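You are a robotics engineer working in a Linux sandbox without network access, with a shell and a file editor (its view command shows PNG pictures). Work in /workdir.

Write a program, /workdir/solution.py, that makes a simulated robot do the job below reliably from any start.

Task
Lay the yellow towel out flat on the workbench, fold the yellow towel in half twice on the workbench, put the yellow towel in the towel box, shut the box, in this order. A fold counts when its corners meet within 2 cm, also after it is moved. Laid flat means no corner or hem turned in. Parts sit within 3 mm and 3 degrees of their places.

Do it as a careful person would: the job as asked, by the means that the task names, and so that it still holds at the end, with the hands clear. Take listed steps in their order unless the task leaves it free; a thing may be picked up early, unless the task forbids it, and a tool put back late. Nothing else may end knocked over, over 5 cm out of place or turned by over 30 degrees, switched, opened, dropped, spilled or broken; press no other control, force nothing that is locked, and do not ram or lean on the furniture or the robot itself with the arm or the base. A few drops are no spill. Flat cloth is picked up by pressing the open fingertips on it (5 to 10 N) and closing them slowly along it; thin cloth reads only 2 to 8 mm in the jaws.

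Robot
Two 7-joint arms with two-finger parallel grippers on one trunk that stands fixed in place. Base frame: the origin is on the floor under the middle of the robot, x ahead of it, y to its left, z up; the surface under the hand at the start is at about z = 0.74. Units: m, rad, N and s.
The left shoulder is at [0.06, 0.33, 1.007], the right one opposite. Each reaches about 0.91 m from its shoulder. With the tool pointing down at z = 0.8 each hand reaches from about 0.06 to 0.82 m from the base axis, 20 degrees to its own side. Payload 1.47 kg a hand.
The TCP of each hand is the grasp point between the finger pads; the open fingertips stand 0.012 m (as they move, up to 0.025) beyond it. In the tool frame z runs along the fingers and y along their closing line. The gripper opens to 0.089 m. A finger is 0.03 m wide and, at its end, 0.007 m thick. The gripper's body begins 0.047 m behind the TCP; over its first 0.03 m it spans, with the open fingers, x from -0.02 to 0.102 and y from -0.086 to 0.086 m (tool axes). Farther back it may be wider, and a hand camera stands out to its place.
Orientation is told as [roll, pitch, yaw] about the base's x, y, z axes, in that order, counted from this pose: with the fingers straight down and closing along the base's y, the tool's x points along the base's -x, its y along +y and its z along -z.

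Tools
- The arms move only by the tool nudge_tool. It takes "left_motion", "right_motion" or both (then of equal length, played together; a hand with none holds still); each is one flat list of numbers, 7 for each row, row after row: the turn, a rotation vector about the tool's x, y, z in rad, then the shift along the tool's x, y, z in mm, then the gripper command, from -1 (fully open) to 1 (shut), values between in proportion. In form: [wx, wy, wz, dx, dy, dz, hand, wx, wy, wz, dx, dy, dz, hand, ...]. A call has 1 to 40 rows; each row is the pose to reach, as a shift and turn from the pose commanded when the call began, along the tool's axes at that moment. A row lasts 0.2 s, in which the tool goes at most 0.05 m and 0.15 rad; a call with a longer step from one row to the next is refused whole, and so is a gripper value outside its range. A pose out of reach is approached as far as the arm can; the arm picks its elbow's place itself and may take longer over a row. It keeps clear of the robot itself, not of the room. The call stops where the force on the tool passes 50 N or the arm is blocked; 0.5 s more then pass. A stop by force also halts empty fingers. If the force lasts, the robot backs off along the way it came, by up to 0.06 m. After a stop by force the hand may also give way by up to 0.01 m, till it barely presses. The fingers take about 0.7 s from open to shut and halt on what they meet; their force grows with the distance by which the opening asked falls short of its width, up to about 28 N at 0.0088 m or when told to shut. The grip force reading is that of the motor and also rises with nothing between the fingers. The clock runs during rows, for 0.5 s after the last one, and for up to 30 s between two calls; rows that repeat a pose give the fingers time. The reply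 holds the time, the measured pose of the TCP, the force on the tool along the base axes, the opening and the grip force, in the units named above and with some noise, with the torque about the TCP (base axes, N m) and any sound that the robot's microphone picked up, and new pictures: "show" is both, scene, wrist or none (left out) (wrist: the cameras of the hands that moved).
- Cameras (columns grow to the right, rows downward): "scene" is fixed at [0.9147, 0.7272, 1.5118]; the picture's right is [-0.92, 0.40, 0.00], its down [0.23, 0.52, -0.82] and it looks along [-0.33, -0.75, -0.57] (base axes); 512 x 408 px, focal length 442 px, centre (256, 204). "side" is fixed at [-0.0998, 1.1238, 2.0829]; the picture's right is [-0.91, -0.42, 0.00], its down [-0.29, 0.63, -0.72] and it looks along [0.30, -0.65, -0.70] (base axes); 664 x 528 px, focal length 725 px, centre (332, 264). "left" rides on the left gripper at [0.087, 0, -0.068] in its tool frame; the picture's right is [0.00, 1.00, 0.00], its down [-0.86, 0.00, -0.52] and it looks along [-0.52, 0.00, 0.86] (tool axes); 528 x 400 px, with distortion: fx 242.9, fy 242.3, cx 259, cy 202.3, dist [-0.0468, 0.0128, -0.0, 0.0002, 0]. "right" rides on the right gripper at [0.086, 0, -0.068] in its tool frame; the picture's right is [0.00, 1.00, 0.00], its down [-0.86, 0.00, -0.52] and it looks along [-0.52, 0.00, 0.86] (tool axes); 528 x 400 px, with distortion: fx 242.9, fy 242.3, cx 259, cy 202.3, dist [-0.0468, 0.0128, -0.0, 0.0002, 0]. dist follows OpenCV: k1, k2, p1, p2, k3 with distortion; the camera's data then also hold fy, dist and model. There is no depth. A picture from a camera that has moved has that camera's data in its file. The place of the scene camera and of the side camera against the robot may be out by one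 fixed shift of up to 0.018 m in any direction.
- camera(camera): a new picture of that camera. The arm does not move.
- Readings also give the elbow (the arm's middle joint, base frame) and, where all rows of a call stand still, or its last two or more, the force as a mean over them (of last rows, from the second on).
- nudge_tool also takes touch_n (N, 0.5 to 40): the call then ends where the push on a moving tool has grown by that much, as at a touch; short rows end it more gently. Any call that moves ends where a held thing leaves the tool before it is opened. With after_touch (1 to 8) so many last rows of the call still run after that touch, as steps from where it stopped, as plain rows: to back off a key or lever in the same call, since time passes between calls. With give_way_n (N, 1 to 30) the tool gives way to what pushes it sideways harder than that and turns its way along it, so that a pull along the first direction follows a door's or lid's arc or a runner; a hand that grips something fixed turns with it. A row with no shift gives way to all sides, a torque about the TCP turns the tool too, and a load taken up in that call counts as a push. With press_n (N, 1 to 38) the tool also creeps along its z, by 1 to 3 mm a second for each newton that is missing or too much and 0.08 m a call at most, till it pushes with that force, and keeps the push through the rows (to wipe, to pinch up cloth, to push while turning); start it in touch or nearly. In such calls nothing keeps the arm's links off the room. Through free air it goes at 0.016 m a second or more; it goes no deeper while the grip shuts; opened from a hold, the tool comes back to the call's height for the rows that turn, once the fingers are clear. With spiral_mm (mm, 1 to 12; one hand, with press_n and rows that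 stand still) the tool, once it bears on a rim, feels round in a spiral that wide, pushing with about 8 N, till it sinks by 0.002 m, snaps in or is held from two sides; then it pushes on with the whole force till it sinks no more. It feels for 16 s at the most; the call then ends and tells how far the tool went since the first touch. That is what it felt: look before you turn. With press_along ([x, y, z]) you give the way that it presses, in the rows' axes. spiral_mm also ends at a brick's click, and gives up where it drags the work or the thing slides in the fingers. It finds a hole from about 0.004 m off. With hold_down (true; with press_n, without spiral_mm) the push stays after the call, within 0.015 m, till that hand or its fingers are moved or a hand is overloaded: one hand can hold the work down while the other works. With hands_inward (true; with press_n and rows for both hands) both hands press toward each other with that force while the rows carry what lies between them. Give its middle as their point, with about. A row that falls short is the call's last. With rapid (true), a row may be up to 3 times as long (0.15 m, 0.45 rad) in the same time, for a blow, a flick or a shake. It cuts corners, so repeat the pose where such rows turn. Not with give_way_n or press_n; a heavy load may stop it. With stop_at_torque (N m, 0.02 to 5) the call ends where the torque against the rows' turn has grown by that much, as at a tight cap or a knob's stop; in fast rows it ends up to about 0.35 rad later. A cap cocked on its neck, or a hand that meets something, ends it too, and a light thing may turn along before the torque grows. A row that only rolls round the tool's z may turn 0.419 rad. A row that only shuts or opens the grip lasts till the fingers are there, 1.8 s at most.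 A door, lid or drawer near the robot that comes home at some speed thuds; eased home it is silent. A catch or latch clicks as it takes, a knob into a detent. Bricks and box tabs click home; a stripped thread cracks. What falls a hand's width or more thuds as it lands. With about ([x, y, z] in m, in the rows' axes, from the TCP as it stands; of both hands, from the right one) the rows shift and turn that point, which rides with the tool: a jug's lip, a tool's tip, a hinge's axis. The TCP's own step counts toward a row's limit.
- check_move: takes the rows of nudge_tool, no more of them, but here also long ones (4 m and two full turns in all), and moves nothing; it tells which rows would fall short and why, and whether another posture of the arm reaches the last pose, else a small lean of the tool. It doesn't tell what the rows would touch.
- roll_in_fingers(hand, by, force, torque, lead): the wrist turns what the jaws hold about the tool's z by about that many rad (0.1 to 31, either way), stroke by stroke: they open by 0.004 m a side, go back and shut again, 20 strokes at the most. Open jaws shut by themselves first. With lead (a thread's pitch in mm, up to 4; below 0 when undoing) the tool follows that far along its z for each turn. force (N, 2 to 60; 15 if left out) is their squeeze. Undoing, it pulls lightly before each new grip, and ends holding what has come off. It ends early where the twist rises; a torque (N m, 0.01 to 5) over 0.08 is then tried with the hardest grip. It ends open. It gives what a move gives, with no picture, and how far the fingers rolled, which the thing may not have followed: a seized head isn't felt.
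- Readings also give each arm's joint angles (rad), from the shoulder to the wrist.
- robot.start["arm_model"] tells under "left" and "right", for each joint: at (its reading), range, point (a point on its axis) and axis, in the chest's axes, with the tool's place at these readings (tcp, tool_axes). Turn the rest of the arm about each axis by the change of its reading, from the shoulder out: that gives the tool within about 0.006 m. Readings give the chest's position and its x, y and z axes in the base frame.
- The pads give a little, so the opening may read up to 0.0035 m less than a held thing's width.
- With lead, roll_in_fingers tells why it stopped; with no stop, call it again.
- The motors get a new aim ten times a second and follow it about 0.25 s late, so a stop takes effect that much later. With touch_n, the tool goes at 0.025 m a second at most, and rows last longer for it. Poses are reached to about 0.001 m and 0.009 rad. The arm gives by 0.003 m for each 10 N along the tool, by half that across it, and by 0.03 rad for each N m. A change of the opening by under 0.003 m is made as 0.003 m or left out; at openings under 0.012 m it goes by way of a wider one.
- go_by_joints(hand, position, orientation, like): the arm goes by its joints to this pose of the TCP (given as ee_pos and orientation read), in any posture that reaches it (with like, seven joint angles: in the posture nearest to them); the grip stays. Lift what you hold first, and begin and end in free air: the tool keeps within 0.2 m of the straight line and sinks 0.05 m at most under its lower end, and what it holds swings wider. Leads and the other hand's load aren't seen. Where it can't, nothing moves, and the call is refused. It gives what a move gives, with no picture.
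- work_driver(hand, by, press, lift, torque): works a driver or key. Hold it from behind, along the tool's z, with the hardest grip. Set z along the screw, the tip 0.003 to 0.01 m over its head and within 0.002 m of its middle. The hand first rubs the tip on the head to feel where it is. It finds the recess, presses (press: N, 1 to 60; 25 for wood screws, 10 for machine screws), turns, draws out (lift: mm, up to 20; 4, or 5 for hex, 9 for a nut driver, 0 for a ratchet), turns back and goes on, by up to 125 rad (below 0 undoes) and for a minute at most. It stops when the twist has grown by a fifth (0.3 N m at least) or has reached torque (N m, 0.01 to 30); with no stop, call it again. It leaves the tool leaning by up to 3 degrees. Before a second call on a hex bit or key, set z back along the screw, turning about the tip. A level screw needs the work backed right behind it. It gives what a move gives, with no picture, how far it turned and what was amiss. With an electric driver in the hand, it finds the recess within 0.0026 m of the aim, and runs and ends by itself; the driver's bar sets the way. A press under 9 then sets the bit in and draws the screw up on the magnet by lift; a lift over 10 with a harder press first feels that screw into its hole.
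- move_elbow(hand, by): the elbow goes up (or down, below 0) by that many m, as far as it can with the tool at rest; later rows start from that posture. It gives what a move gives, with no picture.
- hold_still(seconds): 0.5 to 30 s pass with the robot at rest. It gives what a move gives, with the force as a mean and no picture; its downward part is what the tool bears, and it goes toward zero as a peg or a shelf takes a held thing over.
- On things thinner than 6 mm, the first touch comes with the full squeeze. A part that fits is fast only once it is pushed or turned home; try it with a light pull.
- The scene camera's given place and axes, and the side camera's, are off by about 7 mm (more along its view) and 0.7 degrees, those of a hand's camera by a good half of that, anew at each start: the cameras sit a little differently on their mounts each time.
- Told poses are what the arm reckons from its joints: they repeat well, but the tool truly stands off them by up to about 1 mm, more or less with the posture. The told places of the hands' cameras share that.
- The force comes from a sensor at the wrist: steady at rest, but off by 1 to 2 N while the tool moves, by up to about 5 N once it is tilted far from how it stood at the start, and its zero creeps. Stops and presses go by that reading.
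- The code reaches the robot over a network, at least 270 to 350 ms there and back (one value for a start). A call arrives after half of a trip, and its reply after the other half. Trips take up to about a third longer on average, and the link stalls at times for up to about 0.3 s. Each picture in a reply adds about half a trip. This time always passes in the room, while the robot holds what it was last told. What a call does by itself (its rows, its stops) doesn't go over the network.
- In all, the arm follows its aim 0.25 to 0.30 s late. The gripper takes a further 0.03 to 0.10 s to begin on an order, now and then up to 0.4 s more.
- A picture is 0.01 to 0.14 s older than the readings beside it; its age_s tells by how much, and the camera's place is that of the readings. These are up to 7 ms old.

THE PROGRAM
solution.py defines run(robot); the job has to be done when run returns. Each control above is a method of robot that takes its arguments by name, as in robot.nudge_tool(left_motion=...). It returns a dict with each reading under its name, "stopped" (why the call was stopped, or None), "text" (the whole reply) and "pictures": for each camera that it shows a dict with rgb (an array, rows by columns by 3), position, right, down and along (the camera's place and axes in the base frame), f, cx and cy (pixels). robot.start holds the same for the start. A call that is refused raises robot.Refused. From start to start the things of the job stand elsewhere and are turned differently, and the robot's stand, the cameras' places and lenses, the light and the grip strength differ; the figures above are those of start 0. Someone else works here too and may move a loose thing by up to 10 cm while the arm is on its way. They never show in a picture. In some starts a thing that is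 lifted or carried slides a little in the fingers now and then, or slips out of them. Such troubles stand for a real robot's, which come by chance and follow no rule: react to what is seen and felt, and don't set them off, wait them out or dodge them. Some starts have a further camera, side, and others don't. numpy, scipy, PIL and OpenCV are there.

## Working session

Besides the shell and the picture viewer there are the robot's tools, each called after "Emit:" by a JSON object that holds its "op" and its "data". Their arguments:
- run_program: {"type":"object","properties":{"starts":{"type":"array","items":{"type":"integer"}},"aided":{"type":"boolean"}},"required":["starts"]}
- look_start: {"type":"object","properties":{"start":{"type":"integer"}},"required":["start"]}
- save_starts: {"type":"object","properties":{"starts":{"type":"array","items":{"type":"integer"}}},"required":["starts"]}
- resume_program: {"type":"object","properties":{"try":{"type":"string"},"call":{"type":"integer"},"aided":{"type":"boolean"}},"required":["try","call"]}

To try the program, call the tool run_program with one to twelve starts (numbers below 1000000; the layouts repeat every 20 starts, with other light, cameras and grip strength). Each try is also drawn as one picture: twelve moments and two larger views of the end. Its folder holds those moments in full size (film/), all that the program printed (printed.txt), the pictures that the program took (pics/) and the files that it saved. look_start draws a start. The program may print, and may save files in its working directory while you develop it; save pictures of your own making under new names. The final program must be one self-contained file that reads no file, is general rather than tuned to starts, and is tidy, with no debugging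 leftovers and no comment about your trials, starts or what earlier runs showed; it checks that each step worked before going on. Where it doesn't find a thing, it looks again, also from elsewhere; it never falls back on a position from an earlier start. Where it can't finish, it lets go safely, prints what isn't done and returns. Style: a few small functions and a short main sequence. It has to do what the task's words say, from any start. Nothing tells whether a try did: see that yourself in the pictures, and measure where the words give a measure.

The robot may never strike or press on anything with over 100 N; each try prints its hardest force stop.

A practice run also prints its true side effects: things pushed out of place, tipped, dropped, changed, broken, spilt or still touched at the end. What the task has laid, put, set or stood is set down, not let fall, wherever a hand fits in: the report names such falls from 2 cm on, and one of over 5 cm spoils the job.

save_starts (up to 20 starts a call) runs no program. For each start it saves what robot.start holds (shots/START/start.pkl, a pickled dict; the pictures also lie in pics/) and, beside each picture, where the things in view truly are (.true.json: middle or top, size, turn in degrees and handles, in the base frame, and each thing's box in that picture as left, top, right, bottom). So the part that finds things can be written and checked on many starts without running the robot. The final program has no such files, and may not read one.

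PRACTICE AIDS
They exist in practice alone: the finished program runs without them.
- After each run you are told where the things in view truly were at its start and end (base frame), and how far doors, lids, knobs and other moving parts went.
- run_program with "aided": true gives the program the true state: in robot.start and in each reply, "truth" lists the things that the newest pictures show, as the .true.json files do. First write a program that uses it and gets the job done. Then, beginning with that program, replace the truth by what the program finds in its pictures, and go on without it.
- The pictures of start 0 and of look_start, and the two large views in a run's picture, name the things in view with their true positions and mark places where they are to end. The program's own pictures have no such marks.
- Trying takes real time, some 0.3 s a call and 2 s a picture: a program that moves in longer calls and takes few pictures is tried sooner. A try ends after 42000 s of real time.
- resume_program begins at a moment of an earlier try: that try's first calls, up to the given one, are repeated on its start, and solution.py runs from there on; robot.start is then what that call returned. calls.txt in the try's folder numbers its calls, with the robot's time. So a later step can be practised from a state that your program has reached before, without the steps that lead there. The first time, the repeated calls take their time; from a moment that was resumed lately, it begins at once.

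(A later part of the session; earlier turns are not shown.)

```bash
cd /workdir && cat dev/dbg.py dev/f1.py dev/mk2.sh dev/x.py dev/e6.py dev/e7.py dev/e9.py dev/last.sh
```

```text
import time
np.set_printoptions(precision=4, suppress=True, linewidth=200)
_Rig = Rig
class Rig(_Rig):
    def __init__(s, robot):
        s.truth = {}; s.t0 = time.time(); s.note(robot.start)
        _Rig.__init__(s, robot)
    def note(s, r):
        for t in r.get('truth') or []: s.truth[t['name']] = t
    def play(s, paths, **kw):
        try: return _Rig.play(s, paths, **kw)
        finally:
            extra = [l for l in s.reply['text'].split('\n') if not l.startswith(('time_s', 'left_', 'right_', 'chest')) and 'joints allow' not in l and 'as much as was asked' not in l]
            if extra: print('   !!', s.reply['time_s'], ' | '.join(extra)); s.say('after')
    def look(s, cam):
        r = s.robot.camera(camera=cam); s.note(r); return View(r['pictures'][cam], s.mount.get(cam, np.zeros(6)))
    def say(s, tag, hands=HANDS):
        r = s.reply; f = lambda v, n=3: str(np.round(v, n).tolist()).replace(' ', '')
        print(f"[{tag}] t={r['time_s']} wall={time.time()-s.t0:.0f}", *[f"| {h[0]} {f(r[h+'_ee_pos'])} w={r[h+'_grip_width']} j={f(r[h+'_joint angles'],1)}" for h in hands])
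    def towel(s, cam=None):
        if cam: s.look(cam)
        t = s.truth.get('yellow towel')
        if not t: return
        C = np.array(t['own_corners'])
        print('    true', str(t['own_corners']).replace(' ', ''), 'top', t['top_z'], 'open', t['lies_open'], 'd01,23|12,30|02,13', [round(1000 * np.linalg.norm(C[a] - C[b])) for a, b in ((0, 1), (2, 3), (1, 2), (3, 0), (0, 2), (1, 3))]); return t
A = vec; PI = np.pi
def _wrap(name, after):
    f = globals().get(name)
    if f is None: return
    def g(*a, **k):
        r = f(*a, **k); after(r, *a, **k); return r
    globals()[name] = g
_wrap('find_towel', lambda p, rig, *a: (rig.say('towel', []), print(f'    seen a={p.area/TOWEL.prod():.3f} size={p.size} mid={p.middle} clear={p.clear.mean():.2f}', [f'({c.tip[0]:.3f},{c.tip[1]:.3f})f{c.flaw:.1f}' for c in corners_of(p.outline)]), rig.towel()))
_wrap('find_block', lambda p, rig, near, top, lid, *a: print('    lid' if lid else '    box', p, 'true', {k: v for k, v in rig.truth.get('towel box lid' if lid else 'towel box', {}).items() if k in ('centre', 'top', 'yaw', 'tilt')}))
_wrap('fit_mount', lambda r, *a: print('    mount', *r))
_wrap('pinch', lambda r, rig, spots, *a: rig.say('pinched', list(spots)))
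_wrap('edge_pinch', lambda r, rig, *a, **k: rig.say('edge pinched', ['right']))
_wrap('carry', lambda r, rig, ways, *a, **k: rig.say('carried' + (' taut' if r else ''), list(ways)))
def run(robot):
    rig = Rig(robot); site = Site(rig)
    site.find_edge(look_at(rig, 'right', vec(0.42, site.middle)))
    print('site', site.near, site.right, site.left, site.middle)
    lay_flat(rig, site)
#!/bin/sh
cd /workdir; cat src/[a-y]_*.py dev/dbg.py $(for f in "$@"; do echo dev/$f.py; done) > solution.py; python3 -c "import ast;ast.parse(open('solution.py').read())"; date
PI = np.pi
def edge_pose(I, o, w, yaw, floor=BENCH + 0.001, most=0.45):
    th = min(most, np.arcsin(np.clip((I[2] - floor) / (w + FINGER), 0, 1)))
    p = pose((0, 0), 0, yaw, w, -o * th)
    p[:3] = I + A(*(o * np.cos(th)), -np.sin(th)) * w / 2 - axes_of(p)[:, 2] * tip_length(w)
    return p
def edge_pinch(g, h, E, o, depth, zi, yaw, end=0.018, spare=0.008, most=0.45):
    w = depth + spare; I = A(*(E - o * depth), zi)
    p = edge_pose(I, o, w, yaw)
    g.move({h: [changed(p, rise=0.07), changed(p, rise=0.012)]})
    g.move({h: [p]}, speed=0.03, rest=1); g.say('down', [h]); g.look(h)
    rows = [edge_pose(I, o, x, yaw, most=most) for x in np.linspace(w, end, 8)[1:]]
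    g.play({h: rows + [changed(rows[-1], gap=0)]}); g.say('pinched', [h]); g.towel(h)
def overview(g, xy=(0.36, -0.18)):
    g.move({'right': [changed(g.aim['right'], rise=0.06), pose(xy, 1.05, -PI, WIDE, (0.3, 0))]}, rest=1); g.say('overview', ['right'])
    return g.towel('right')
H = np.pi / 2
def run(robot):
    g = Rig(robot)
    def both(way, yl, yr, yaw, **kw): g.move(left=[(A(x, yl, z), turned(yaw)) for x, z in way], right=[(A(x, yr, z), turned(-yaw)) for x, z in way], **kw)
    yl, yr = g.pos('left')[1] - 0.004, g.pos('right')[1] + 0.002
    both([(0.68, 1.055)], yl, yr, 0.78, speed=0.12)
    both([(0.58, 0.98), (0.43, 0.80), (0.33, 0.775)], yl, yr, 0.78, speed=0.22); g.say('laid')
    g.squeeze(['left', 'right'], gap(0.05), n=1, rest=0)
    Q = quad(overview(g))
    ml, mr = (Q[0] + Q[3]) / 2, (Q[1] + Q[2]) / 2; d = unit(ml - mr)
    g.move(left=[(A(*ml, 0.9), turned(H))], right=[(A(*mr, 0.9), turned(-H))], speed=0.24)
    pinch(g, {'left': (ml - 0.022 * d, turned(H)), 'right': (mr + 0.022 * d, turned(-H))}, w=0.04, pics=False)
    yl, yr = g.pos('left')[1], g.pos('right')[1]
    both([(ml[0], 0.82), (0.58, 0.93)], yl, yr, H, speed=0.15, rest=2); g.say('hang'); g.towel()
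    both([(0.53, 0.89), (0.44, 0.795), (0.37, 0.775)], yl, yr, H, speed=0.15); g.say('laid'); g.towel()
    g.squeeze(['left', 'right'], gap(0.06), n=1, rest=0)
    t = overview(g); C = np.array(t['own_corners'])[:, :2]
    L, Rr = C[C[:, 1] > C[:, 1].mean()], C[C[:, 1] < C[:, 1].mean()]
    el, er = L.mean(0) - A(0.068, 0), A(Rr[:, 0].mean() - 0.068, Rr[:, 1].min())
    o = A(0, -1); depth = 0.048
    edge_pinch(g, 'right', er, o, depth, 0.7475, 0.0)
    a = g.pos('right'); b = A(el[0], el[1] - depth + 0.005, 0.785)
    way = [(a + (b - a) * f + z * UP, turned()) for f, z in ((0.06, 0.035), (0.42, 0.135), (0.6, 0.135), (0.97, 0.03), (1, 0))]
    g.move(right=way[:3], speed=0.15); g.towel(); g.look('right')
    g.move(right=way[3:], speed=0.15); g.say('over'); g.towel(); g.look('right')
    g.squeeze(['right'], gap(0.05), n=1, rest=0); g.towel('right')
    g.move(right=[(b + A(0, 0.06, -0.003),)], speed=0.06); g.say('swept'); g.towel('right')
    overview(g); g.look('scene')
def run(robot):
    g = DevRig(robot); g.say('start'); t = g.towel('right'); C = np.array(t['own_corners'])[:, :2]
    L, Rr = C[C[:, 1] > C[:, 1].mean()], C[C[:, 1] < C[:, 1].mean()]
    el, er = L.mean(0) - A(0.068, 0), A(Rr[:, 0].mean() - 0.068, Rr[:, 1].min())
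    o = A(0, -1); depth = 0.048
    edge_pinch(g, 'right', er, o, depth, 0.7475, -PI)
    a = changed(g.aim['right'], lean=(0, 0)); b = pose((el[0], el[1] - depth + 0.005), 0.785, -PI, 0)
    way = [changed(a + (b - a) * f, rise=z) for f, z in ((0.06, 0.035), (0.42, 0.135), (0.6, 0.135), (0.97, 0.03), (1, 0))]
    g.move({'right': way[:3]}, speed=0.15); g.towel(); g.look('right')
    g.move({'right': way[3:]}, speed=0.15); g.say('over', ['right']); g.towel(); g.look('right')
    g.set_gap(['right'], 0.05); g.towel('right')
    g.move({'right': [changed(b, xy=b[:2] + A(0, 0.055), rise=-0.003, gap=0.05)]}, speed=0.06); g.say('swept', ['right']); g.towel('right')
    overview(g); g.look('scene')
def run(robot):
    g = DevRig(robot); g.say('start'); g.look('scene')
    b = np.array(g.truth['towel box'].get('centre', g.truth['towel box'].get('top')))[:2]
    edge_pinch(g, 'right', A(0.433, -0.163), A(0, -1), 0.042, 0.755, -PI, end=0.024, spare=0.012, most=0.5)
    a = changed(g.aim['right'], lean=(0, 0))
    g.move({'right': [changed(a, xy=a[:2] + A(0, 0.02), rise=0.04), changed(a, xy=a[:2] + A(0, 0.12), z=0.94), changed(a, xy=a[:2] + A(0, 0.12), z=1.02)]}, speed=0.15, rest=1); g.say('hang', ['right']); g.towel(); g.look('right')
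    at = lambda x, z, gap=0: pose(b + A(x, 0), z, -PI / 2, gap)
    g.move({'right': [at(-0.085, 1.02)]}, speed=0.2, rest=2); g.towel()
    g.move({'right': [at(-0.09, 0.945)]}, speed=0.1); g.towel(); g.look('right')
    g.move({'right': [at(-0.06, 0.925), at(0.0, 0.865)]}, speed=0.1); g.towel(); g.look('right')
    g.move({'right': [at(0.065, 0.795)]}, speed=0.1); g.say('in', ['right']); g.towel(); g.look('right')
    g.set_gap(['right'], 0.04); g.towel('right')
    g.move({'right': [at(0.065, 0.86, 0.04), at(0.0, 1.0, WIDE)]}, rest=1); g.towel('right')
    l = np.array(g.truth['towel box lid']['centre'])[:2]
    g.move({'right': [pose(l, 0.95, -PI, 0.06)]}, speed=0.24, rest=1); g.look('right')
    g.move({'right': [pose(l, 0.79, -PI, 0.06)]}, speed=0.24)
    g.move({'right': [pose(l, 0.76, -PI, 0.06)]}, touch_n=3, speed=0.025); g.say('plate', ['right']); g.look('right')
    p = changed(g.aim['right'], rise=0.003 + tip_length(0.028) - tip_length(0.06))
    g.play({'right': [p, p, changed(p, gap=0)]}); g.say('knob', ['right']); g.look('right')
    g.move({'right': [changed(g.aim['right'], rise=0.075)]}, speed=0.1, rest=2); g.say('lifted', ['right']); g.look('right'); print(g.truth['towel box lid'])
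    z = g.aim['right'][2]
    g.move({'right': [pose(b + A(0, 0.3), z, -PI / 2, 0), pose(b, z, -PI / 2, 0)]}, speed=0.2, rest=1); g.look('right'); g.look('scene'); print(g.truth['towel box lid'])
    g.move({'right': [pose(b, z - 0.04, -PI / 2, 0)]}, touch_n=4, speed=0.025); g.say('seated', ['right']); g.look('right'); print(g.truth['towel box lid'])
    g.set_gap(['right'], 0.06)
    g.move({'right': [pose(b, 1.05, -PI / 2, WIDE)]}, rest=1); g.look('right'); print(g.truth['towel box lid'], g.truth['towel box'])
#!/bin/sh
# last.sh [n pics] [cols] [width] [run dir]
d=${4:-$(ls -d /workdir/runs/* | tail -1)}; cd $d/pics
/workdir/dev/mont.py /workdir/v/m.png ${2:-4} ${3:-440} $(ls *.png | grep -v '^000' | tail -${1:-12}); echo $d; date
```

Emit:
{"op": "run_program", "data": {"starts": [2,11,15], "aided": true}}

```text
start 2: the program ran to its end; ended at 256 s after 96 calls; force stops 0; side effects: none; picture: runs/013_start2/film.png
truly, at the start (base frame, m): yellow towel middle [0.661, 0.245, 0.762], its own corners [[0.702, 0.2, 0.76], [0.741, 0.339, 0.796], [0.543, 0.301, 0.776], [0.594, 0.129, 0.747]], 32% lying open; workbench top [0.597, -0.195, 0.74], turned -90.0 degrees; towel box top [0.417, -0.535, 0.745], turned -90.0 degrees; towel box lid middle [0.359, 0.148, 0.757], turned -172.0 degrees; drip tray middle [0.662, 0.242, 0.754], turned -73.0 degrees
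truly, at the end (base frame, m): yellow towel middle [0.438, -0.207, 0.743], its own corners [[0.571, -0.417, 0.743], [0.301, -0.396, 0.758], [0.307, -0.01, 0.748], [0.577, -0.021, 0.755]], 100% lying open; workbench top [0.597, -0.195, 0.74], turned -90.0 degrees; towel box top [0.417, -0.535, 0.745], turned -90.0 degrees; towel box lid middle [0.357, 0.142, 0.757], turned -172.0 degrees; drip tray middle [0.662, 0.242, 0.754], turned -73.0 degrees
0,1.5,1.4] | r [0.52,-0.371,1.06] w=0.0028 j=[1.7,0.2,-1.9,1.8,0.2,1.4,0.5]
[carried taut] t=191.3 wall=597 | l [0.519,0.039,1.06] w=0.0028 j=[0.6,0.2,-0.0,1.5,0.0,1.4,1.3] | r [0.52,-0.43,1.059] w=0.0028 j=[1.6,0.1,-1.9,1.8,0.1,1.4,0.5]
[carried] t=194.2 wall=609 | l [0.679,-0.006,1.059] w=0.0028 j=[0.5,0.7,-0.0,0.9,0.0,1.3,1.3] | r [0.679,-0.386,1.061] w=0.0028 j=[2.6,-0.8,-2.1,0.9,-0.6,1.7,1.0]
[carried] t=198.4 wall=629 | l [0.328,-0.004,0.776] w=0.0028 j=[0.8,0.2,0.1,2.4,-0.0,0.5,1.7] | r [0.33,-0.386,0.775] w=0.0028 j=[0.8,-0.4,-1.1,2.9,-0.7,0.5,1.1]
[towel] t=205.3 wall=650
    seen a=0.586 size=[0.4321 0.2534] mid=[ 0.4301 -0.1904] clear=1.00 ['(0.483,-0.079)f2.8', '(0.342,0.023)f3.0', '(0.296,0.007)f3.6', '(0.315,-0.412)f3.5', '(0.564,-0.291)f0.7']
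    true [[0.323,-0.406,0.756],[0.563,-0.292,0.743],[0.339,0.023,0.743],[0.483,-0.082,0.755]] top 0.783 open 0.59 d01,23|12,30|02,13 [266, 179, 387, 361, 429, 225]
Trying again: the fingers found no cloth
[towel] t=224.0 wall=701
    seen a=0.621 size=[0.4146 0.2749] mid=[ 0.3779 -0.1827] clear=1.00 ['(0.486,-0.083)f3.3', '(0.347,0.030)f2.0', '(0.297,-0.001)f2.8', '(0.333,-0.424)f2.4', '(0.574,-0.292)f0.9']
    true [[0.337,-0.42,0.751],[0.572,-0.292,0.743],[0.351,0.024,0.754],[0.486,-0.086,0.755]] top 0.775 open 0.63 d01,23|12,30|02,13 [268, 174, 386, 366, 444, 224]
[pinched] t=235.4 wall=729 | l [0.346,0.008,0.776] w=0.0036 j=[0.8,0.2,0.0,2.4,-0.0,0.5,0.8] | r [0.554,-0.285,0.768] w=0.0084 j=[0.9,0.6,-0.9,2.1,0.7,0.7,1.5]
[carried] t=240.3 wall=755 | l [0.52,-0.026,1.059] w=0.0032 j=[0.5,0.4,0.2,1.3,-0.1,1.5,-1.7] | r [0.519,-0.363,1.059] w=0.0048 j=[1.2,-0.2,-1.2,1.9,-0.2,1.4,0.9]
[carried taut] t=242.1 wall=762 | l [0.52,-0.014,1.06] w=0.0032 j=[0.5,0.3,0.2,1.3,-0.0,1.5,-1.7] | r [0.519,-0.376,1.059] w=0.0048 j=[1.2,-0.2,-1.2,1.9,-0.2,1.4,0.8]
[carried] t=244.3 wall=772 | l [0.68,-0.018,1.059] w=0.0032 j=[0.4,0.7,0.1,0.9,-0.1,1.3,-1.8] | r [0.68,-0.371,1.06] w=0.0048 j=[0.4,0.7,-1.0,0.9,0.6,1.7,0.5]
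[carried] t=247.7 wall=791 | l [0.33,-0.017,0.777] w=0.0036 j=[0.6,0.3,0.3,2.4,-0.1,0.5,-1.4] | r [0.329,-0.374,0.776] w=0.0048 j=[2.1,0.4,-2.1,2.9,0.7,0.5,0.1]
[towel] t=255.4 wall=813
    seen a=0.984 size=[0.4083 0.2841] mid=[ 0.4392 -0.2093] clear=1.00 ['(0.578,-0.017)f1.1', '(0.305,-0.008)f1.1', '(0.292,-0.403)f0.7', '(0.571,-0.417)f1.2']
    true [[0.571,-0.417,0.743],[0.301,-0.396,0.758],[0.307,-0.01,0.748],[0.577,-0.021,0.755]] top 0.758 open 1.0 d01,23|12,30|02,13 [271, 270, 386, 396, 485, 466]

start 11: the program crashed; ended at 9 s after 4 calls; force stops 1, the hardest at 64 N; side effects: none; picture: runs/013_start11/film.png
truly, at the start (base frame, m): yellow towel middle [0.607, 0.361, 0.762], its own corners [[0.636, 0.308, 0.76], [0.709, 0.431, 0.796], [0.507, 0.446, 0.776], [0.513, 0.267, 0.747]], 32% lying open; workbench top [0.597, -0.095, 0.74], turned -90.0 degrees; towel box top [0.417, -0.435, 0.745], turned -90.0 degrees; towel box lid middle [0.339, 0.215, 0.757], turned 167.0 degrees; drip tray middle [0.607, 0.358, 0.754], turned -88.0 degrees
truly, at the end (base frame, m): yellow towel middle [0.607, 0.361, 0.762], its own corners [[0.636, 0.308, 0.76], [0.709, 0.431, 0.796], [0.507, 0.446, 0.776], [0.513, 0.267, 0.747]], 32% lying open; workbench top [0.597, -0.095, 0.74], turned -90.0 degrees; towel box top [0.417, -0.435, 0.745], turned -90.0 degrees; towel box lid middle [0.339, 0.215, 0.757], turned 167.0 degrees; towel box middle [0.417, -0.435, 0.767], turned -90.0 degrees; drip tray middle [0.607, 0.358, 0.754], turned -88.0 degrees
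   !! 8.6 stops so far: 1, the hardest at 64 N | stopped in row 5 (right hand): the force on the tool passed its limit at 64 N (the readings are from after the stop); the commanded pose is now the measured one
[after] t=8.6 wall=9 | l [0.378,0.266,1.094] w=0.0887 j=[1.4,-0.8,-0.7,2.1,-0.5,1.7,-2.4] | r [0.643,-0.611,1.052] w=0.0879 j=[-0.2,0.6,-0.5,1.0,0.2,1.5,-0.5]
Traceback (most recent call last):
  File "solution.py", line 705, in run
    rig = Rig(robot); site = Site(rig)
                             ~~~~^^^^^
  File "solution.py", line 475, in __init__
    self.box = calibrate(rig)
               ~~~~~~~~~^^^^^
  File "solution.py", line 460, in calibrate
    box = find_box(rig, box)
  File "solution.py", line 446, in find_box
    return find_block(rig, near, RIM, False, "right")
  File "solution.py", line 696, in g
    r = f(*a, **k); after(r, *a, **k); return r
  File "solution.py", line 433, in find_block
    patch = search(rig, name, lambda view: wooden(view, top, is_lid), near[:2], hand)
  File "solution.py", line 410, in search
    patch = pick(look_at(rig, hand or nearer_hand(place), vec(*place), height))
                 ~~~~~~~^^^^^^^^^^^^^^^^^^^^^^^^^^^^^^^^^^^^^^^^^^^^^^^^^^^^^^
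  File "solution.py", line 402, in look_at
    rig.travel({hand: pose(xy - 0.05 * along(yaw), height, yaw, WIDE)})
    ~~~~~~~~~~^^^^^^^^^^^^^^^^^^^^^^^^^^^^^^^^^^^^^^^^^^^^^^^^^^^^^^^^^
  File "solution.py", line 189, in travel
    self.move({h: [high(self.aim[h]), high(p), p] for h, p in goals.items()}, speed=0.24)
    ~~~~~~~~~^^^^^^^^^^^^^^^^^^^^^^^^^^^^^^^^^^^^^^^^^^^^^^^^^^^^^^^^^^^^^^^^^^^^^^^^^^^^
  File "solution.py", line 168, in move
    return self.play({h: path[1:] + path[-1:] * rest for h, path in paths.items()}, **options)
           ~~~~~~~~~^^^^^^^^^^^^^^^^^^^^^^^^^^^^^^^^^^^^^^^^^^^^^^^^^^^^^^^^^^^^^^^^^^^^^^^^^^
  File "solution.py", line 676, in play
    try: return _Rig.play(s, paths, **kw)
                ~~~~~~~~~^^^^^^^^^^^^^^^^
  File "solution.py", line 156, in play
    raise Trouble(stopped) if stopped else OutOfReach("a pose is out of reach")
<run_path>.Trouble: stopped in row 5 (right hand): the force on the tool passed its limit at 64 N (the readings are from after the stop); the commanded pose is now the measured one

start 15: the program crashed; ended at 55 s after 24 calls; force stops 0; side effects: blot towel is still touched; picture: runs/013_start15/film.png
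truly, at the start (base frame, m): yellow towel middle [0.669, 0.32, 0.762], its own corners [[0.697, 0.266, 0.76], [0.773, 0.388, 0.796], [0.572, 0.408, 0.776], [0.573, 0.228, 0.747]], 32% lying open; workbench top [0.697, -0.145, 0.74], turned -90.0 degrees; towel box top [0.517, -0.485, 0.745], turned -90.0 degrees; towel box lid middle [0.423, 0.242, 0.757], turned -7.0 degrees; drip tray middle [0.669, 0.317, 0.754], turned -89.0 degrees
truly, at the end (base frame, m): yellow towel middle [0.526, -0.058, 0.974], its own corners [[0.519, -0.167, 0.888], [0.539, -0.039, 0.778], [0.49, 0.04, 0.951], [0.496, -0.118, 0.958]], 14% lying open; workbench top [0.697, -0.145, 0.74], turned -90.0 degrees; towel box top [0.517, -0.485, 0.745], turned -90.0 degrees; towel box lid middle [0.423, 0.242, 0.757], turned -7.0 degrees
36, in lay_flat
    trail(rig, site, nearer_hand(xy), xy, np.pi / 2, 0.06, BENCH + 0.08)
    ~~~~~^^^^^^^^^^^^^^^^^^^^^^^^^^^^^^^^^^^^^^^^^^^^^^^^^^^^^^^^^^^^^^^
  File "solution.py", line 554, in trail
    carry(rig, {hand: [changed(level, xy=start + 0.25 * (end - start), z=1.17), changed(level, xy=end, z=0.785)]})
    ~~~~~^^^^^^^^^^^^^^^^^^^^^^^^^^^^^^^^^^^^^^^^^^^^^^^^^^^^^^^^^^^^^^^^^^^^^^^^^^^^^^^^^^^^^^^^^^^^^^^^^^^^^^^^^
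  File "solution.py", line 696, in g
    r = f(*a, **k); after(r, *a, **k); return r
  File "solution.py", line 540, in carry
    touched = rig.move(ways, speed, **options)
  File "solution.py", line 168, in move
    return self.play({h: path[1:] + path[-1:] * rest for h, path in paths.items()}, **options)
           ~~~~~~~~~^^^^^^^^^^^^^^^^^^^^^^^^^^^^^^^^^^^^^^^^^^^^^^^^^^^^^^^^^^^^^^^^^^^^^^^^^^
  File "solution.py", line 676, in play
    try: return _Rig.play(s, paths, **kw)
                ~~~~~~~~~^^^^^^^^^^^^^^^^
  File "solution.py", line 156, in play
    raise Trouble(stopped) if stopped else OutOfReach("a pose is out of reach")
<run_path>.OutOfReach: a pose is out of reach

During handling of the above exception, another exception occurred:

Traceback (most recent call last):
  File "solution.py", line 708, in run
    lay_flat(rig, site)
    ~~~~~~~~^^^^^^^^^^^
  File "solution.py", line 644, in lay_flat
    recover(rig, site, trouble)
    ~~~~~~~^^^^^^^^^^^^^^^^^^^^
  File "solution.py", line 657, in recover
    rig.move({idle: [changed(rig.aim[idle], gap=0.05, rise=0.05), pose((0.40, site.middle + SIDE[idle] * 0.42), 1.05, SIDE[idle] * np.pi, WIDE)]})
    ~~~~~~~~^^^^^^^^^^^^^^^^^^^^^^^^^^^^^^^^^^^^^^^^^^^^^^^^^^^^^^^^^^^^^^^^^^^^^^^^^^^^^^^^^^^^^^^^^^^^^^^^^^^^^^^^^^^^^^^^^^^^^^^^^^^^^^^^^^^^^^
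  File "solution.py", line 168, in move
    return self.play({h: path[1:] + path[-1:] * rest for h, path in paths.items()}, **options)
           ~~~~~~~~~^^^^^^^^^^^^^^^^^^^^^^^^^^^^^^^^^^^^^^^^^^^^^^^^^^^^^^^^^^^^^^^^^^^^^^^^^^
  File "solution.py", line 676, in play
    try: return _Rig.play(s, paths, **kw)
                ~~~~~~~~~^^^^^^^^^^^^^^^^
  File "solution.py", line 156, in play
    raise Trouble(stopped) if stopped else OutOfReach("a pose is out of reach")
<run_path>.OutOfReach: a pose is out of reach
```

```bash
cd /workdir && cat runs/013_start2/printed.txt | cut -c1-260; echo; cat runs/013_start11/printed.txt | head -5; cat runs/013_start11/calls.txt; echo; cat runs/013_start15/printed.txt | cut -c1-260 | grep -v '^  File\|^    [~a-z]*~\|^ *\^' | head -60
```

```text
    box [ 0.4218 -0.5327 -0.0026] true {'centre': [0.417, -0.535, 0.767], 'yaw': -90.0, 'tilt': 0}
    mount [-0.0049  0.0032 -0.0005  0.0003  0.0047 -0.0011] [ 0.4174 -0.5352  0.0004] 0.9964943032427696
    lid [ 0.3597  0.1422 -1.4366] true {'centre': [0.359, 0.148, 0.757], 'yaw': -172.0, 'tilt': 0}
[towel] t=31.7 wall=32
    seen a=0.321 size=[0.2121 0.1917] mid=[0.6588 0.2379] clear=1.00 ['(0.726,0.352)f4.1', '(0.686,0.343)f7.0', '(0.532,0.302)f1.7', '(0.595,0.124)f1.0', '(0.766,0.172)f1.6']
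    true [[0.702,0.2,0.76],[0.741,0.339,0.796],[0.543,0.301,0.776],[0.594,0.129,0.747]] top 0.799 open 0.32 d01,23|12,30|02,13 [149, 182, 203, 130, 189, 261]
site 0.3 -0.4401493 0.005588188 -0.19514930725097657
[pinched] t=46.9 wall=66 | l [0.68,0.24,0.787] w=0.0104 j=[0.1,0.7,0.1,1.5,-0.0,0.9,-1.4]
[carried] t=51.2 wall=90 | l [0.628,-0.066,1.249] w=0.0092 j=[0.5,0.4,0.2,0.9,-0.1,1.2,-0.9]
   !! 53.0 left hand out of reach, approached as far as the arm can: row 4 (row 4: the arm would meet the other arm; short by 0.012 m and 0.035 rad)
[after] t=53.0 wall=100 | l [0.539,-0.104,1.143] w=0.0088 j=[0.6,0.5,0.2,0.9,-0.1,1.5,-0.8] | r [0.47,-0.196,1.05] w=0.0888 j=[1.9,0.8,-2.0,1.9,0.7,1.6,-0.2]
Trying again: a pose is out of reach
[towel] t=66.7 wall=157
    seen a=0.248 size=[0.231  0.1695] mid=[ 0.4054 -0.0763] clear=1.00 ['(0.432,0.039)f2.7', '(0.296,-0.122)f1.1', '(0.447,-0.152)f4.9', '(0.516,-0.084)f5.5']
    true [[0.406,-0.139,0.752],[0.498,-0.069,0.748],[0.46,-0.061,0.743],[0.367,-0.143,0.743]] top 0.807 open 0.24 d01,23|12,30|02,13 [116, 124, 39, 40, 95, 151]
[pinched] t=75.2 wall=180 | r [0.314,-0.111,0.776] w=0.0056 j=[2.4,1.3,-1.6,2.6,1.4,1.3,0.9]
[carried] t=80.3 wall=209 | r [0.633,-0.067,1.247] w=0.0052 j=[1.0,0.7,-1.4,0.8,0.9,1.7,1.2]
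[carried] t=84.1 wall=228 | r [0.329,-0.315,0.784] w=0.0052 j=[2.0,0.9,-1.7,2.8,1.2,1.0,0.3]
[towel] t=89.5 wall=240
    seen a=0.325 size=[0.2798 0.1771] mid=[ 0.412  -0.2297] clear=1.00 ['(0.476,-0.119)f4.5', '(0.430,-0.085)f0.9', '(0.303,-0.337)f1.1', '(0.379,-0.341)f6.9', '(0.448,-0.359)f1.0']
    true [[0.45,-0.359,0.746],[0.488,-0.163,0.744],[0.409,-0.109,0.743],[0.452,-0.27,0.743]] top 0.799 open 0.33 d01,23|12,30|02,13 [200, 167, 96, 89, 253, 113]
[pinched] t=97.9 wall=258 | r [0.32,-0.323,0.771] w=0.0048 j=[2.0,0.8,-1.7,2.9,1.2,0.9,0.1]
[carried] t=103.4 wall=281 | r [0.63,-0.064,1.248] w=0.0044 j=[1.0,0.7,-1.4,0.8,0.9,1.7,1.0]
[carried] t=107.2 wall=296 | r [0.329,-0.315,0.784] w=0.0044 j=[2.1,0.8,-1.8,2.9,1.1,0.9,0.2]
[towel] t=112.2 wall=305
    seen a=0.332 size=[0.2706 0.1819] mid=[ 0.4015 -0.2274] clear=1.00 ['(0.491,-0.155)f7.6', '(0.437,-0.092)f0.7', '(0.294,-0.326)f1.9', '(0.441,-0.351)f2.7']
    true [[0.44,-0.351,0.747],[0.49,-0.155,0.744],[0.405,-0.112,0.743],[0.424,-0.259,0.743]] top 0.805 open 0.33 d01,23|12,30|02,13 [202, 148, 95, 93, 242, 123]
[pinched] t=120.4 wall=332 | r [0.434,-0.112,0.776] w=0.006 j=[1.8,0.7,-1.3,2.3,1.0,0.9,-0.0]
[carried] t=124.8 wall=358 | r [0.631,-0.064,1.249] w=0.0048 j=[1.0,0.6,-1.3,0.8,0.8,1.6,0.3]
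[carried] t=128.6 wall=381 | r [0.33,-0.315,0.786] w=0.0048 j=[2.2,0.5,-2.0,2.9,0.9,0.7,-0.4]
[towel] t=133.3 wall=398
    seen a=0.346 size=[0.2908 0.191 ] mid=[ 0.3954 -0.2612] clear=1.00 ['(0.527,-0.182)f1.4', '(0.432,-0.130)f3.1', '(0.295,-0.368)f1.3', '(0.470,-0.323)f7.9', '(0.511,-0.266)f5.6']
    true [[0.526,-0.182,0.743],[0.513,-0.262,0.756],[0.438,-0.339,0.751],[0.432,-0.131,0.743]] top 0.798 open 0.35 d01,23|12,30|02,13 [82, 208, 108, 107, 180, 155]
[pinched] t=141.5 wall=417 | r [0.507,-0.19,0.768] w=0.0048 j=[1.5,0.8,-1.2,2.2,1.0,0.9,0.8]
[carried] t=145.8 wall=437 | r [0.628,-0.065,1.25] w=0.0036 j=[1.1,0.6,-1.4,0.8,0.8,1.6,1.3]
[carried] t=150.4 wall=456 | r [0.33,-0.314,0.784] w=0.0036 j=[2.1,0.7,-1.9,2.9,1.0,0.8,0.5]
[towel] t=156.1 wall=469
    seen a=0.453 size=[0.3809 0.2113] mid=[ 0.4525 -0.1959] clear=1.00 ['(0.589,-0.050)f0.5', '(0.442,-0.085)f5.3', '(0.275,-0.315)f1.6', '(0.312,-0.339)f4.6', '(0.493,-0.349)f0.9', '(0.616,-0.110)f2.1']
    true [[0.28,-0.313,0.752],[0.492,-0.349,0.743],[0.598,-0.083,0.743],[0.462,-0.098,0.743]] top 0.78 open 0.48 d01,23|12,30|02,13 [215, 137, 286, 282, 393, 253]
Trying again: the fingers found no cloth
[towel] t=174.0 wall=531
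    seen a=0.486 size=[0.3777 0.2233] mid=[ 0.447 -0.197] clear=1.00 ['(0.586,-0.055)f1.0', '(0.446,-0.076)f2.5', '(0.415,-0.107)f5.0', '(0.265,-0.315)f0.6', '(0.493,-0.349)f0.9', '(0.618,-0.114)f1.8']
    true [[0.268,-0.313,0.748],[0.493,-0.349,0.743],[0.6,-0.087,0.743],[0.466,-0.086,0.743]] top 0.781 open 0.51 d01,23|12,30|02,13 [228, 134, 283, 301, 402, 264]
[pinched] t=184.3 wall=565 | l [0.579,-0.074,0.775] w=0.0036 j=[0.6,0.9,0.2,1.3,-0.1,1.0,0.4] | r [0.283,-0.305,0.768] w=0.0028 j=[2.3,0.8,-1.9,3.0,1.2,0.8,0.5]
[carried] t=187.6 wall=582 | l [0.519,-0.019,1.06] w=0.0028 j=[0.7,0.4,-0.0,1.3,0.0,1.5,1.4] | r [0.52,-0.371,1.06] w=0.0028 j=[1.7,0.2,-1.9,1.8,0.2,1.4,0.5]
[carried taut] t=191.3 wall=597 | l [0.519,0.039,1.06] w=0.0028 j=[0.6,0.2,-0.0,1.5,0.0,1.4,1.3] | r [0.52,-0.43,1.059] w=0.0028 j=[1.6,0.1,-1.9,1.8,0.1,1.4,0.5]
[carried] t=194.2 wall=609 | l [0.679,-0.006,1.059] w=0.0028 j=[0.5,0.7,-0.0,0.9,0.0,1.3,1.3] | r [0.679,-0.386,1.061] w=0.0028 j=[2.6,-0.8,-2.1,0.9,-0.6,1.7,1.0]
[carried] t=198.4 wall=629 | l [0.328,-0.004,0.776] w=0.0028 j=[0.8,0.2,0.1,2.4,-0.0,0.5,1.7] | r [0.33,-0.386,0.775] w=0.0028 j=[0.8,-0.4,-1.1,2.9,-0.7,0.5,1.1]
[towel] t=205.3 wall=650
    seen a=0.586 size=[0.4321 0.2534] mid=[ 0.4301 -0.1904] clear=1.00 ['(0.483,-0.079)f2.8', '(0.342,0.023)f3.0', '(0.296,0.007)f3.6', '(0.315,-0.412)f3.5', '(0.564,-0.291)f0.7']
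    true [[0.323,-0.406,0.756],[0.563,-0.292,0.743],[0.339,0.023,0.743],[0.483,-0.082,0.755]] top 0.783 open 0.59 d01,23|12,30|02,13 [266, 179, 387, 361, 429, 225]
Trying again: the fingers found no cloth
[towel] t=224.0 wall=701
    seen a=0.621 size=[0.4146 0.2749] mid=[ 0.3779 -0.1827] clear=1.00 ['(0.486,-0.083)f3.3', '(0.347,0.030)f2.0', '(0.297,-0.001)f2.8', '(0.333,-0.424)f2.4', '(0.574,-0.292)f0.9']
    true [[0.337,-0.42,0.751],[0.572,-0.292,0.743],[0.351,0.024,0.754],[0.486,-0.086,0.755]] top 0.775 open 0.63 d01,23|12,30|02,13 [268, 174, 386, 366, 444, 224]
[pinched] t=235.4 wall=729 | l [0.346,0.008,0.776] w=0.0036 j=[0.8,0.2,0.0,2.4,-0.0,0.5,0.8] | r [0.554,-0.285,0.768] w=0.0084 j=[0.9,0.6,-0.9,2.1,0.7,0.7,1.5]
[carried] t=240.3 wall=755 | l [0.52,-0.026,1.059] w=0.0032 j=[0.5,0.4,0.2,1.3,-0.1,1.5,-1.7] | r [0.519,-0.363,1.059] w=0.0048 j=[1.2,-0.2,-1.2,1.9,-0.2,1.4,0.9]
[carried taut] t=242.1 wall=762 | l [0.52,-0.014,1.06] w=0.0032 j=[0.5,0.3,0.2,1.3,-0.0,1.5,-1.7] | r [0.519,-0.376,1.059] w=0.0048 j=[1.2,-0.2,-1.2,1.9,-0.2,1.4,0.8]
[carried] t=244.3 wall=772 | l [0.68,-0.018,1.059] w=0.0032 j=[0.4,0.7,0.1,0.9,-0.1,1.3,-1.8] | r [0.68,-0.371,1.06] w=0.0048 j=[0.4,0.7,-1.0,0.9,0.6,1.7,0.5]
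[carried] t=247.7 wall=791 | l [0.33,-0.017,0.777] w=0.0036 j=[0.6,0.3,0.3,2.4,-0.1,0.5,-1.4] | r [0.329,-0.374,0.776] w=0.0048 j=[2.1,0.4,-2.1,2.9,0.7,0.5,0.1]
[towel] t=255.4 wall=813
    seen a=0.984 size=[0.4083 0.2841] mid=[ 0.4392 -0.2093] clear=1.00 ['(0.578,-0.017)f1.1', '(0.305,-0.008)f1.1', '(0.292,-0.403)f0.7', '(0.571,-0.417)f1.2']
    true [[0.571,-0.417,0.743],[0.301,-0.396,0.758],[0.307,-0.01,0.748],[0.577,-0.021,0.755]] top 0.758 open 1.0 d01,23|12,30|02,13 [271, 270, 386, 396, 485, 466]

   !! 8.6 stops so far: 1, the hardest at 64 N | stopped in row 5 (right hand): the force on the tool passed its limit at 64 N (the readings are from after the stop); the commanded pose is now the measured one
[after] t=8.6 wall=9 | l [0.378,0.266,1.094] w=0.0887 j=[1.4,-0.8,-0.7,2.1,-0.5,1.7,-2.4] | r [0.643,-0.611,1.052] w=0.0879 j=[-0.2,0.6,-0.5,1.0,0.2,1.5,-0.5]
Traceback (most recent call last):
1 5.8 s nudge_tool
2 6.0 s camera
3 6.6 s camera
4 8.6 s nudge_tool

    box [ 0.5173 -0.4827  0.0018] true {'centre': [0.517, -0.485, 0.767], 'yaw': -90.0, 'tilt': 0}
    mount [-0.0016  0.0021 -0.0001  0.0007  0.0009 -0.0028] [ 0.5169 -0.4849  0.0024] 0.9982440737489026
    lid [0.422  0.2397 1.4464] true {'centre': [0.423, 0.242, 0.757], 'yaw': -7.0, 'tilt': 0}
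[towel] t=31.4 wall=31
    seen a=0.316 size=[0.2118 0.1895] mid=[0.6641 0.3175] clear=1.00 ['(0.763,0.406)f4.3', '(0.713,0.408)f7.2', '(0.560,0.413)f1.9', '(0.570,0.227)f1.2', '(0.750,0.225)f1.6']
    true [[0.697,0.266,0.76],[0.773,0.388,0.796],[0.572,0.408,0.776],[0.573,0.228,0.747]] top 0.799 open 0.32 d01,23|12,30|02,13 [148, 182, 203, 130, 190, 261]
site 0.32999999999999985 -0.3896503 0.10384533 -0.12115467190742493
[pinched] t=46.1 wall=64 | l [0.654,0.318,0.787] w=0.0128 j=[0.1,0.6,-0.1,1.7,0.0,0.8,-1.6]
[carried] t=51.1 wall=97 | l [0.657,0.008,1.248] w=0.01 j=[0.4,0.4,0.1,0.9,-0.0,1.2,-1.1]
   !! 53.3 left hand out of reach, approached as far as the arm can: row 7 (row 7: the arm would meet the other arm; short by 0.025 m and 0.0 rad)
[after] t=53.3 wall=113 | l [0.524,-0.046,1.068] w=0.01 j=[0.6,0.4,0.2,1.2,-0.0,1.5,-0.9] | r [0.461,-0.122,1.034] w=0.0888 j=[1.9,0.7,-1.9,1.9,0.7,1.5,-0.1]
Trying again: a pose is out of reach
   !! 54.9 right hand out of reach, approached as far as the arm can: row 1 (row 1: the arm would meet the other arm; short by 0.025 m and 0.0 rad)
[after] t=54.9 wall=122 | l [0.523,-0.047,1.068] w=0.01 j=[0.6,0.4,0.2,1.2,-0.0,1.5,-0.9] | r [0.461,-0.122,1.034] w=0.07 j=[2.0,0.7,-1.9,1.9,0.7,1.5,-0.1]
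Traceback (most recent call last):
<run_path>.OutOfReach: a pose is out of reach

During handling of the above exception, another exception occurred:

Traceback (most recent call last):
<run_path>.OutOfReach: a pose is out of reach
```

View /workdir/runs/013_start11/film.png

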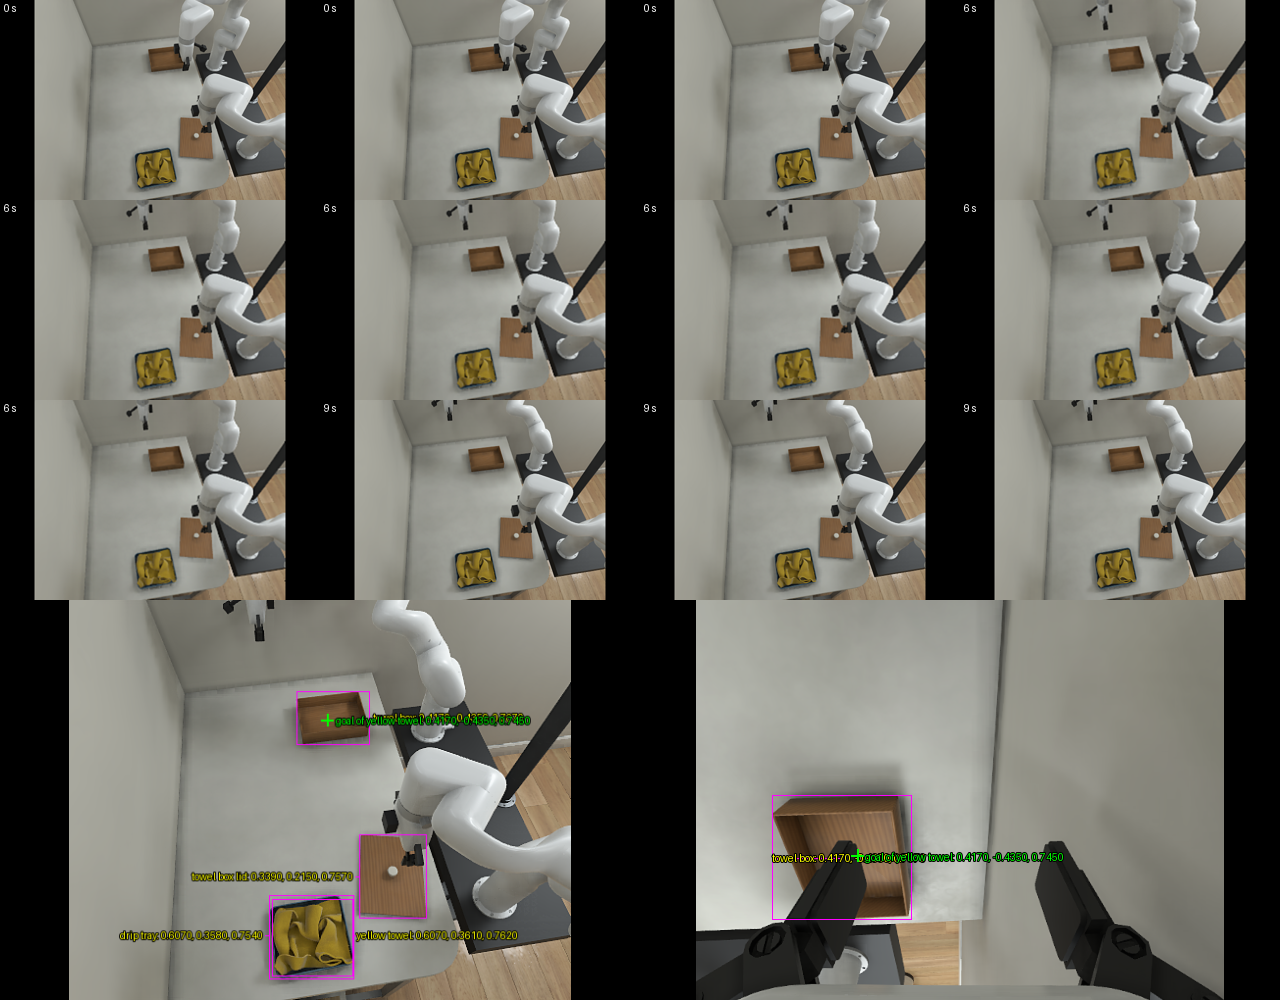

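```bash
cd /workdir && ls runs/013_start11/pics runs/013_start2/pics; cat dev/t6.py; cat dev/t5.py; cat dev/dv.py; dev/last.sh 4 2 528 runs/013_start11
```

```text
runs/013_start11/pics:
000_left.json
000_left.png
000_right.json
000_right.png
000_scene.json
000_scene.png
000_side.json
000_side.png
003_right.json
003_right.png
004_right.json
004_right.png

runs/013_start2/pics:
000_left.json
000_left.png
000_right.json
000_right.png
000_scene.json
000_scene.png
000_side.json
000_side.png
003_right.json
003_right.png
005_right.json
005_right.png
008_right.json
008_right.png
010_right.json
010_right.png
013_left.json
013_left.png
015_left.json
015_left.png
018_left.json
018_left.png
020_left.json
020_left.png
023_right.json
023_right.png
037_right.json
037_right.png
048_right.json
048_right.png
059_right.json
059_right.png
069_right.json
069_right.png
080_right.json
080_right.png
089_right.json
089_right.png
103_right.json
103_right.png
111_right.json
111_right.png
125_right.json
125_right.png
import sys,pickle; sys.path.insert(0,'/workdir/dev')
from dv import *
exec(''.join(open(f).read() for f in sorted(glob.glob('src/[a-y]_*.py'))))
np.set_printoptions(precision=3,suppress=True,linewidth=200)
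for d in sorted(glob.glob('shots/*'),key=lambda s:int(s[6:])):
    s=pickle.load(open(d+'/start.pkl','rb'))
    th={t['name']:t for f in glob.glob(d+'/pics/*.true.json') for t in json.load(open(f))['things']}
    v=View(s['pictures']['left']); T=v.patches('towel',.76); L=wooden(v,.751,True); B=wooden(View(s['pictures']['right']),RIM,False)
    f=fit_block(L,vec(*L.middle,L.yaw),(.745,.751)) if L else None
    print(d[6:],[(p.middle,round(p.area,3)) for p in T],'lid',f and (f[0][:2]-th['towel box lid']['centre'][:2],round(f[1],2),round(L.clear.mean(),2)),'box',B and (B.middle,round(B.clear.mean(),2)),'tray',len(Site.tray_in(v)))
import sys; sys.path.insert(0,'/workdir/dev')
from dv import *
exec(open('src/a_rig.py').read()+open('src/b_see.py').read())
np.set_printoptions(precision=3,suppress=True,linewidth=200)
def draw(f,S=1100):
    pic=load(f); v=View(pic); ps=v.patches('towel',0.744)
    im=np.zeros((560,700,3),np.uint8)
    if not ps: return im
    p=ps[0]; c=p.middle
    X,Y=np.meshgrid(c[0]+(280-np.arange(560))/S,c[1]+(350-np.arange(700))/S,indexing='ij')
    sl=v.slopes_to(np.column_stack([X.ravel(),Y.ravel(),X.ravel()*0+.744])).clip(-1.6,1.6)
    uv=cv2.projectPoints(np.column_stack([sl,np.ones(len(sl))]),np.zeros(3),np.zeros(3),v.lens,v.dist)[0].reshape(560,700,2).astype(np.float32)
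    im=cv2.remap(pic['rgb'],uv[...,0],uv[...,1],cv2.INTER_CUBIC)
    px=lambda q:(int(350-(q[1]-c[1])*S),int(280-(q[0]-c[0])*S))
    for q in ring_of(p.outline)[::2]: cv2.circle(im,px(q),0,(255,0,0),-1)
    for k in corners_of(p.outline):
        cv2.line(im,px(k.tip),px(k.tip+.03*k.inward),(0,0,255),1); cv2.putText(im,f'{k.flaw:.1f}/{np.degrees(k.opening):.0f}/{k.blunt*1000:.0f}',px(k.tip-.015*k.inward+(0,.04)),0,.55,(200,0,200),2)
    cv2.putText(im,f'{f[5:14]} {os.path.basename(f)} a={p.area/TOWEL.prod():.2f} {p.size} c={p.middle} {p.clear.mean():.2f}',(3,16),0,.55,(255,0,0),2)
    return im
if __name__=='__main__':
    ims=[draw(f) for f in sys.argv[2:]]; n=int(sys.argv[1])
    while len(ims)%n: ims.append(ims[0]*0)
    im=np.vstack([np.hstack(ims[i:i+n]) for i in range(0,len(ims),n)]); s=min(1,1900/im.shape[1])
    save('v/m.png',cv2.resize(im,None,fx=s,fy=s,interpolation=cv2.INTER_AREA))
import json,cv2,numpy as np,sys,glob,os
sys.path.insert(0,'/workdir/dev')
def load(f):
    f=f[:-4] if f.endswith('.png') else f
    p=json.load(open(f+'.json')); p={k:(np.array(v) if isinstance(v,list) else v) for k,v in p.items()}
    p['rgb']=cv2.imread(f+'.png')[:,:,::-1].copy(); return p
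def save(f,rgb): cv2.imwrite(f,np.ascontiguousarray(rgb[:,:,::-1]) if rgb.ndim==3 else rgb)
runs/013_start11
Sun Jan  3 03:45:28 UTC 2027
```

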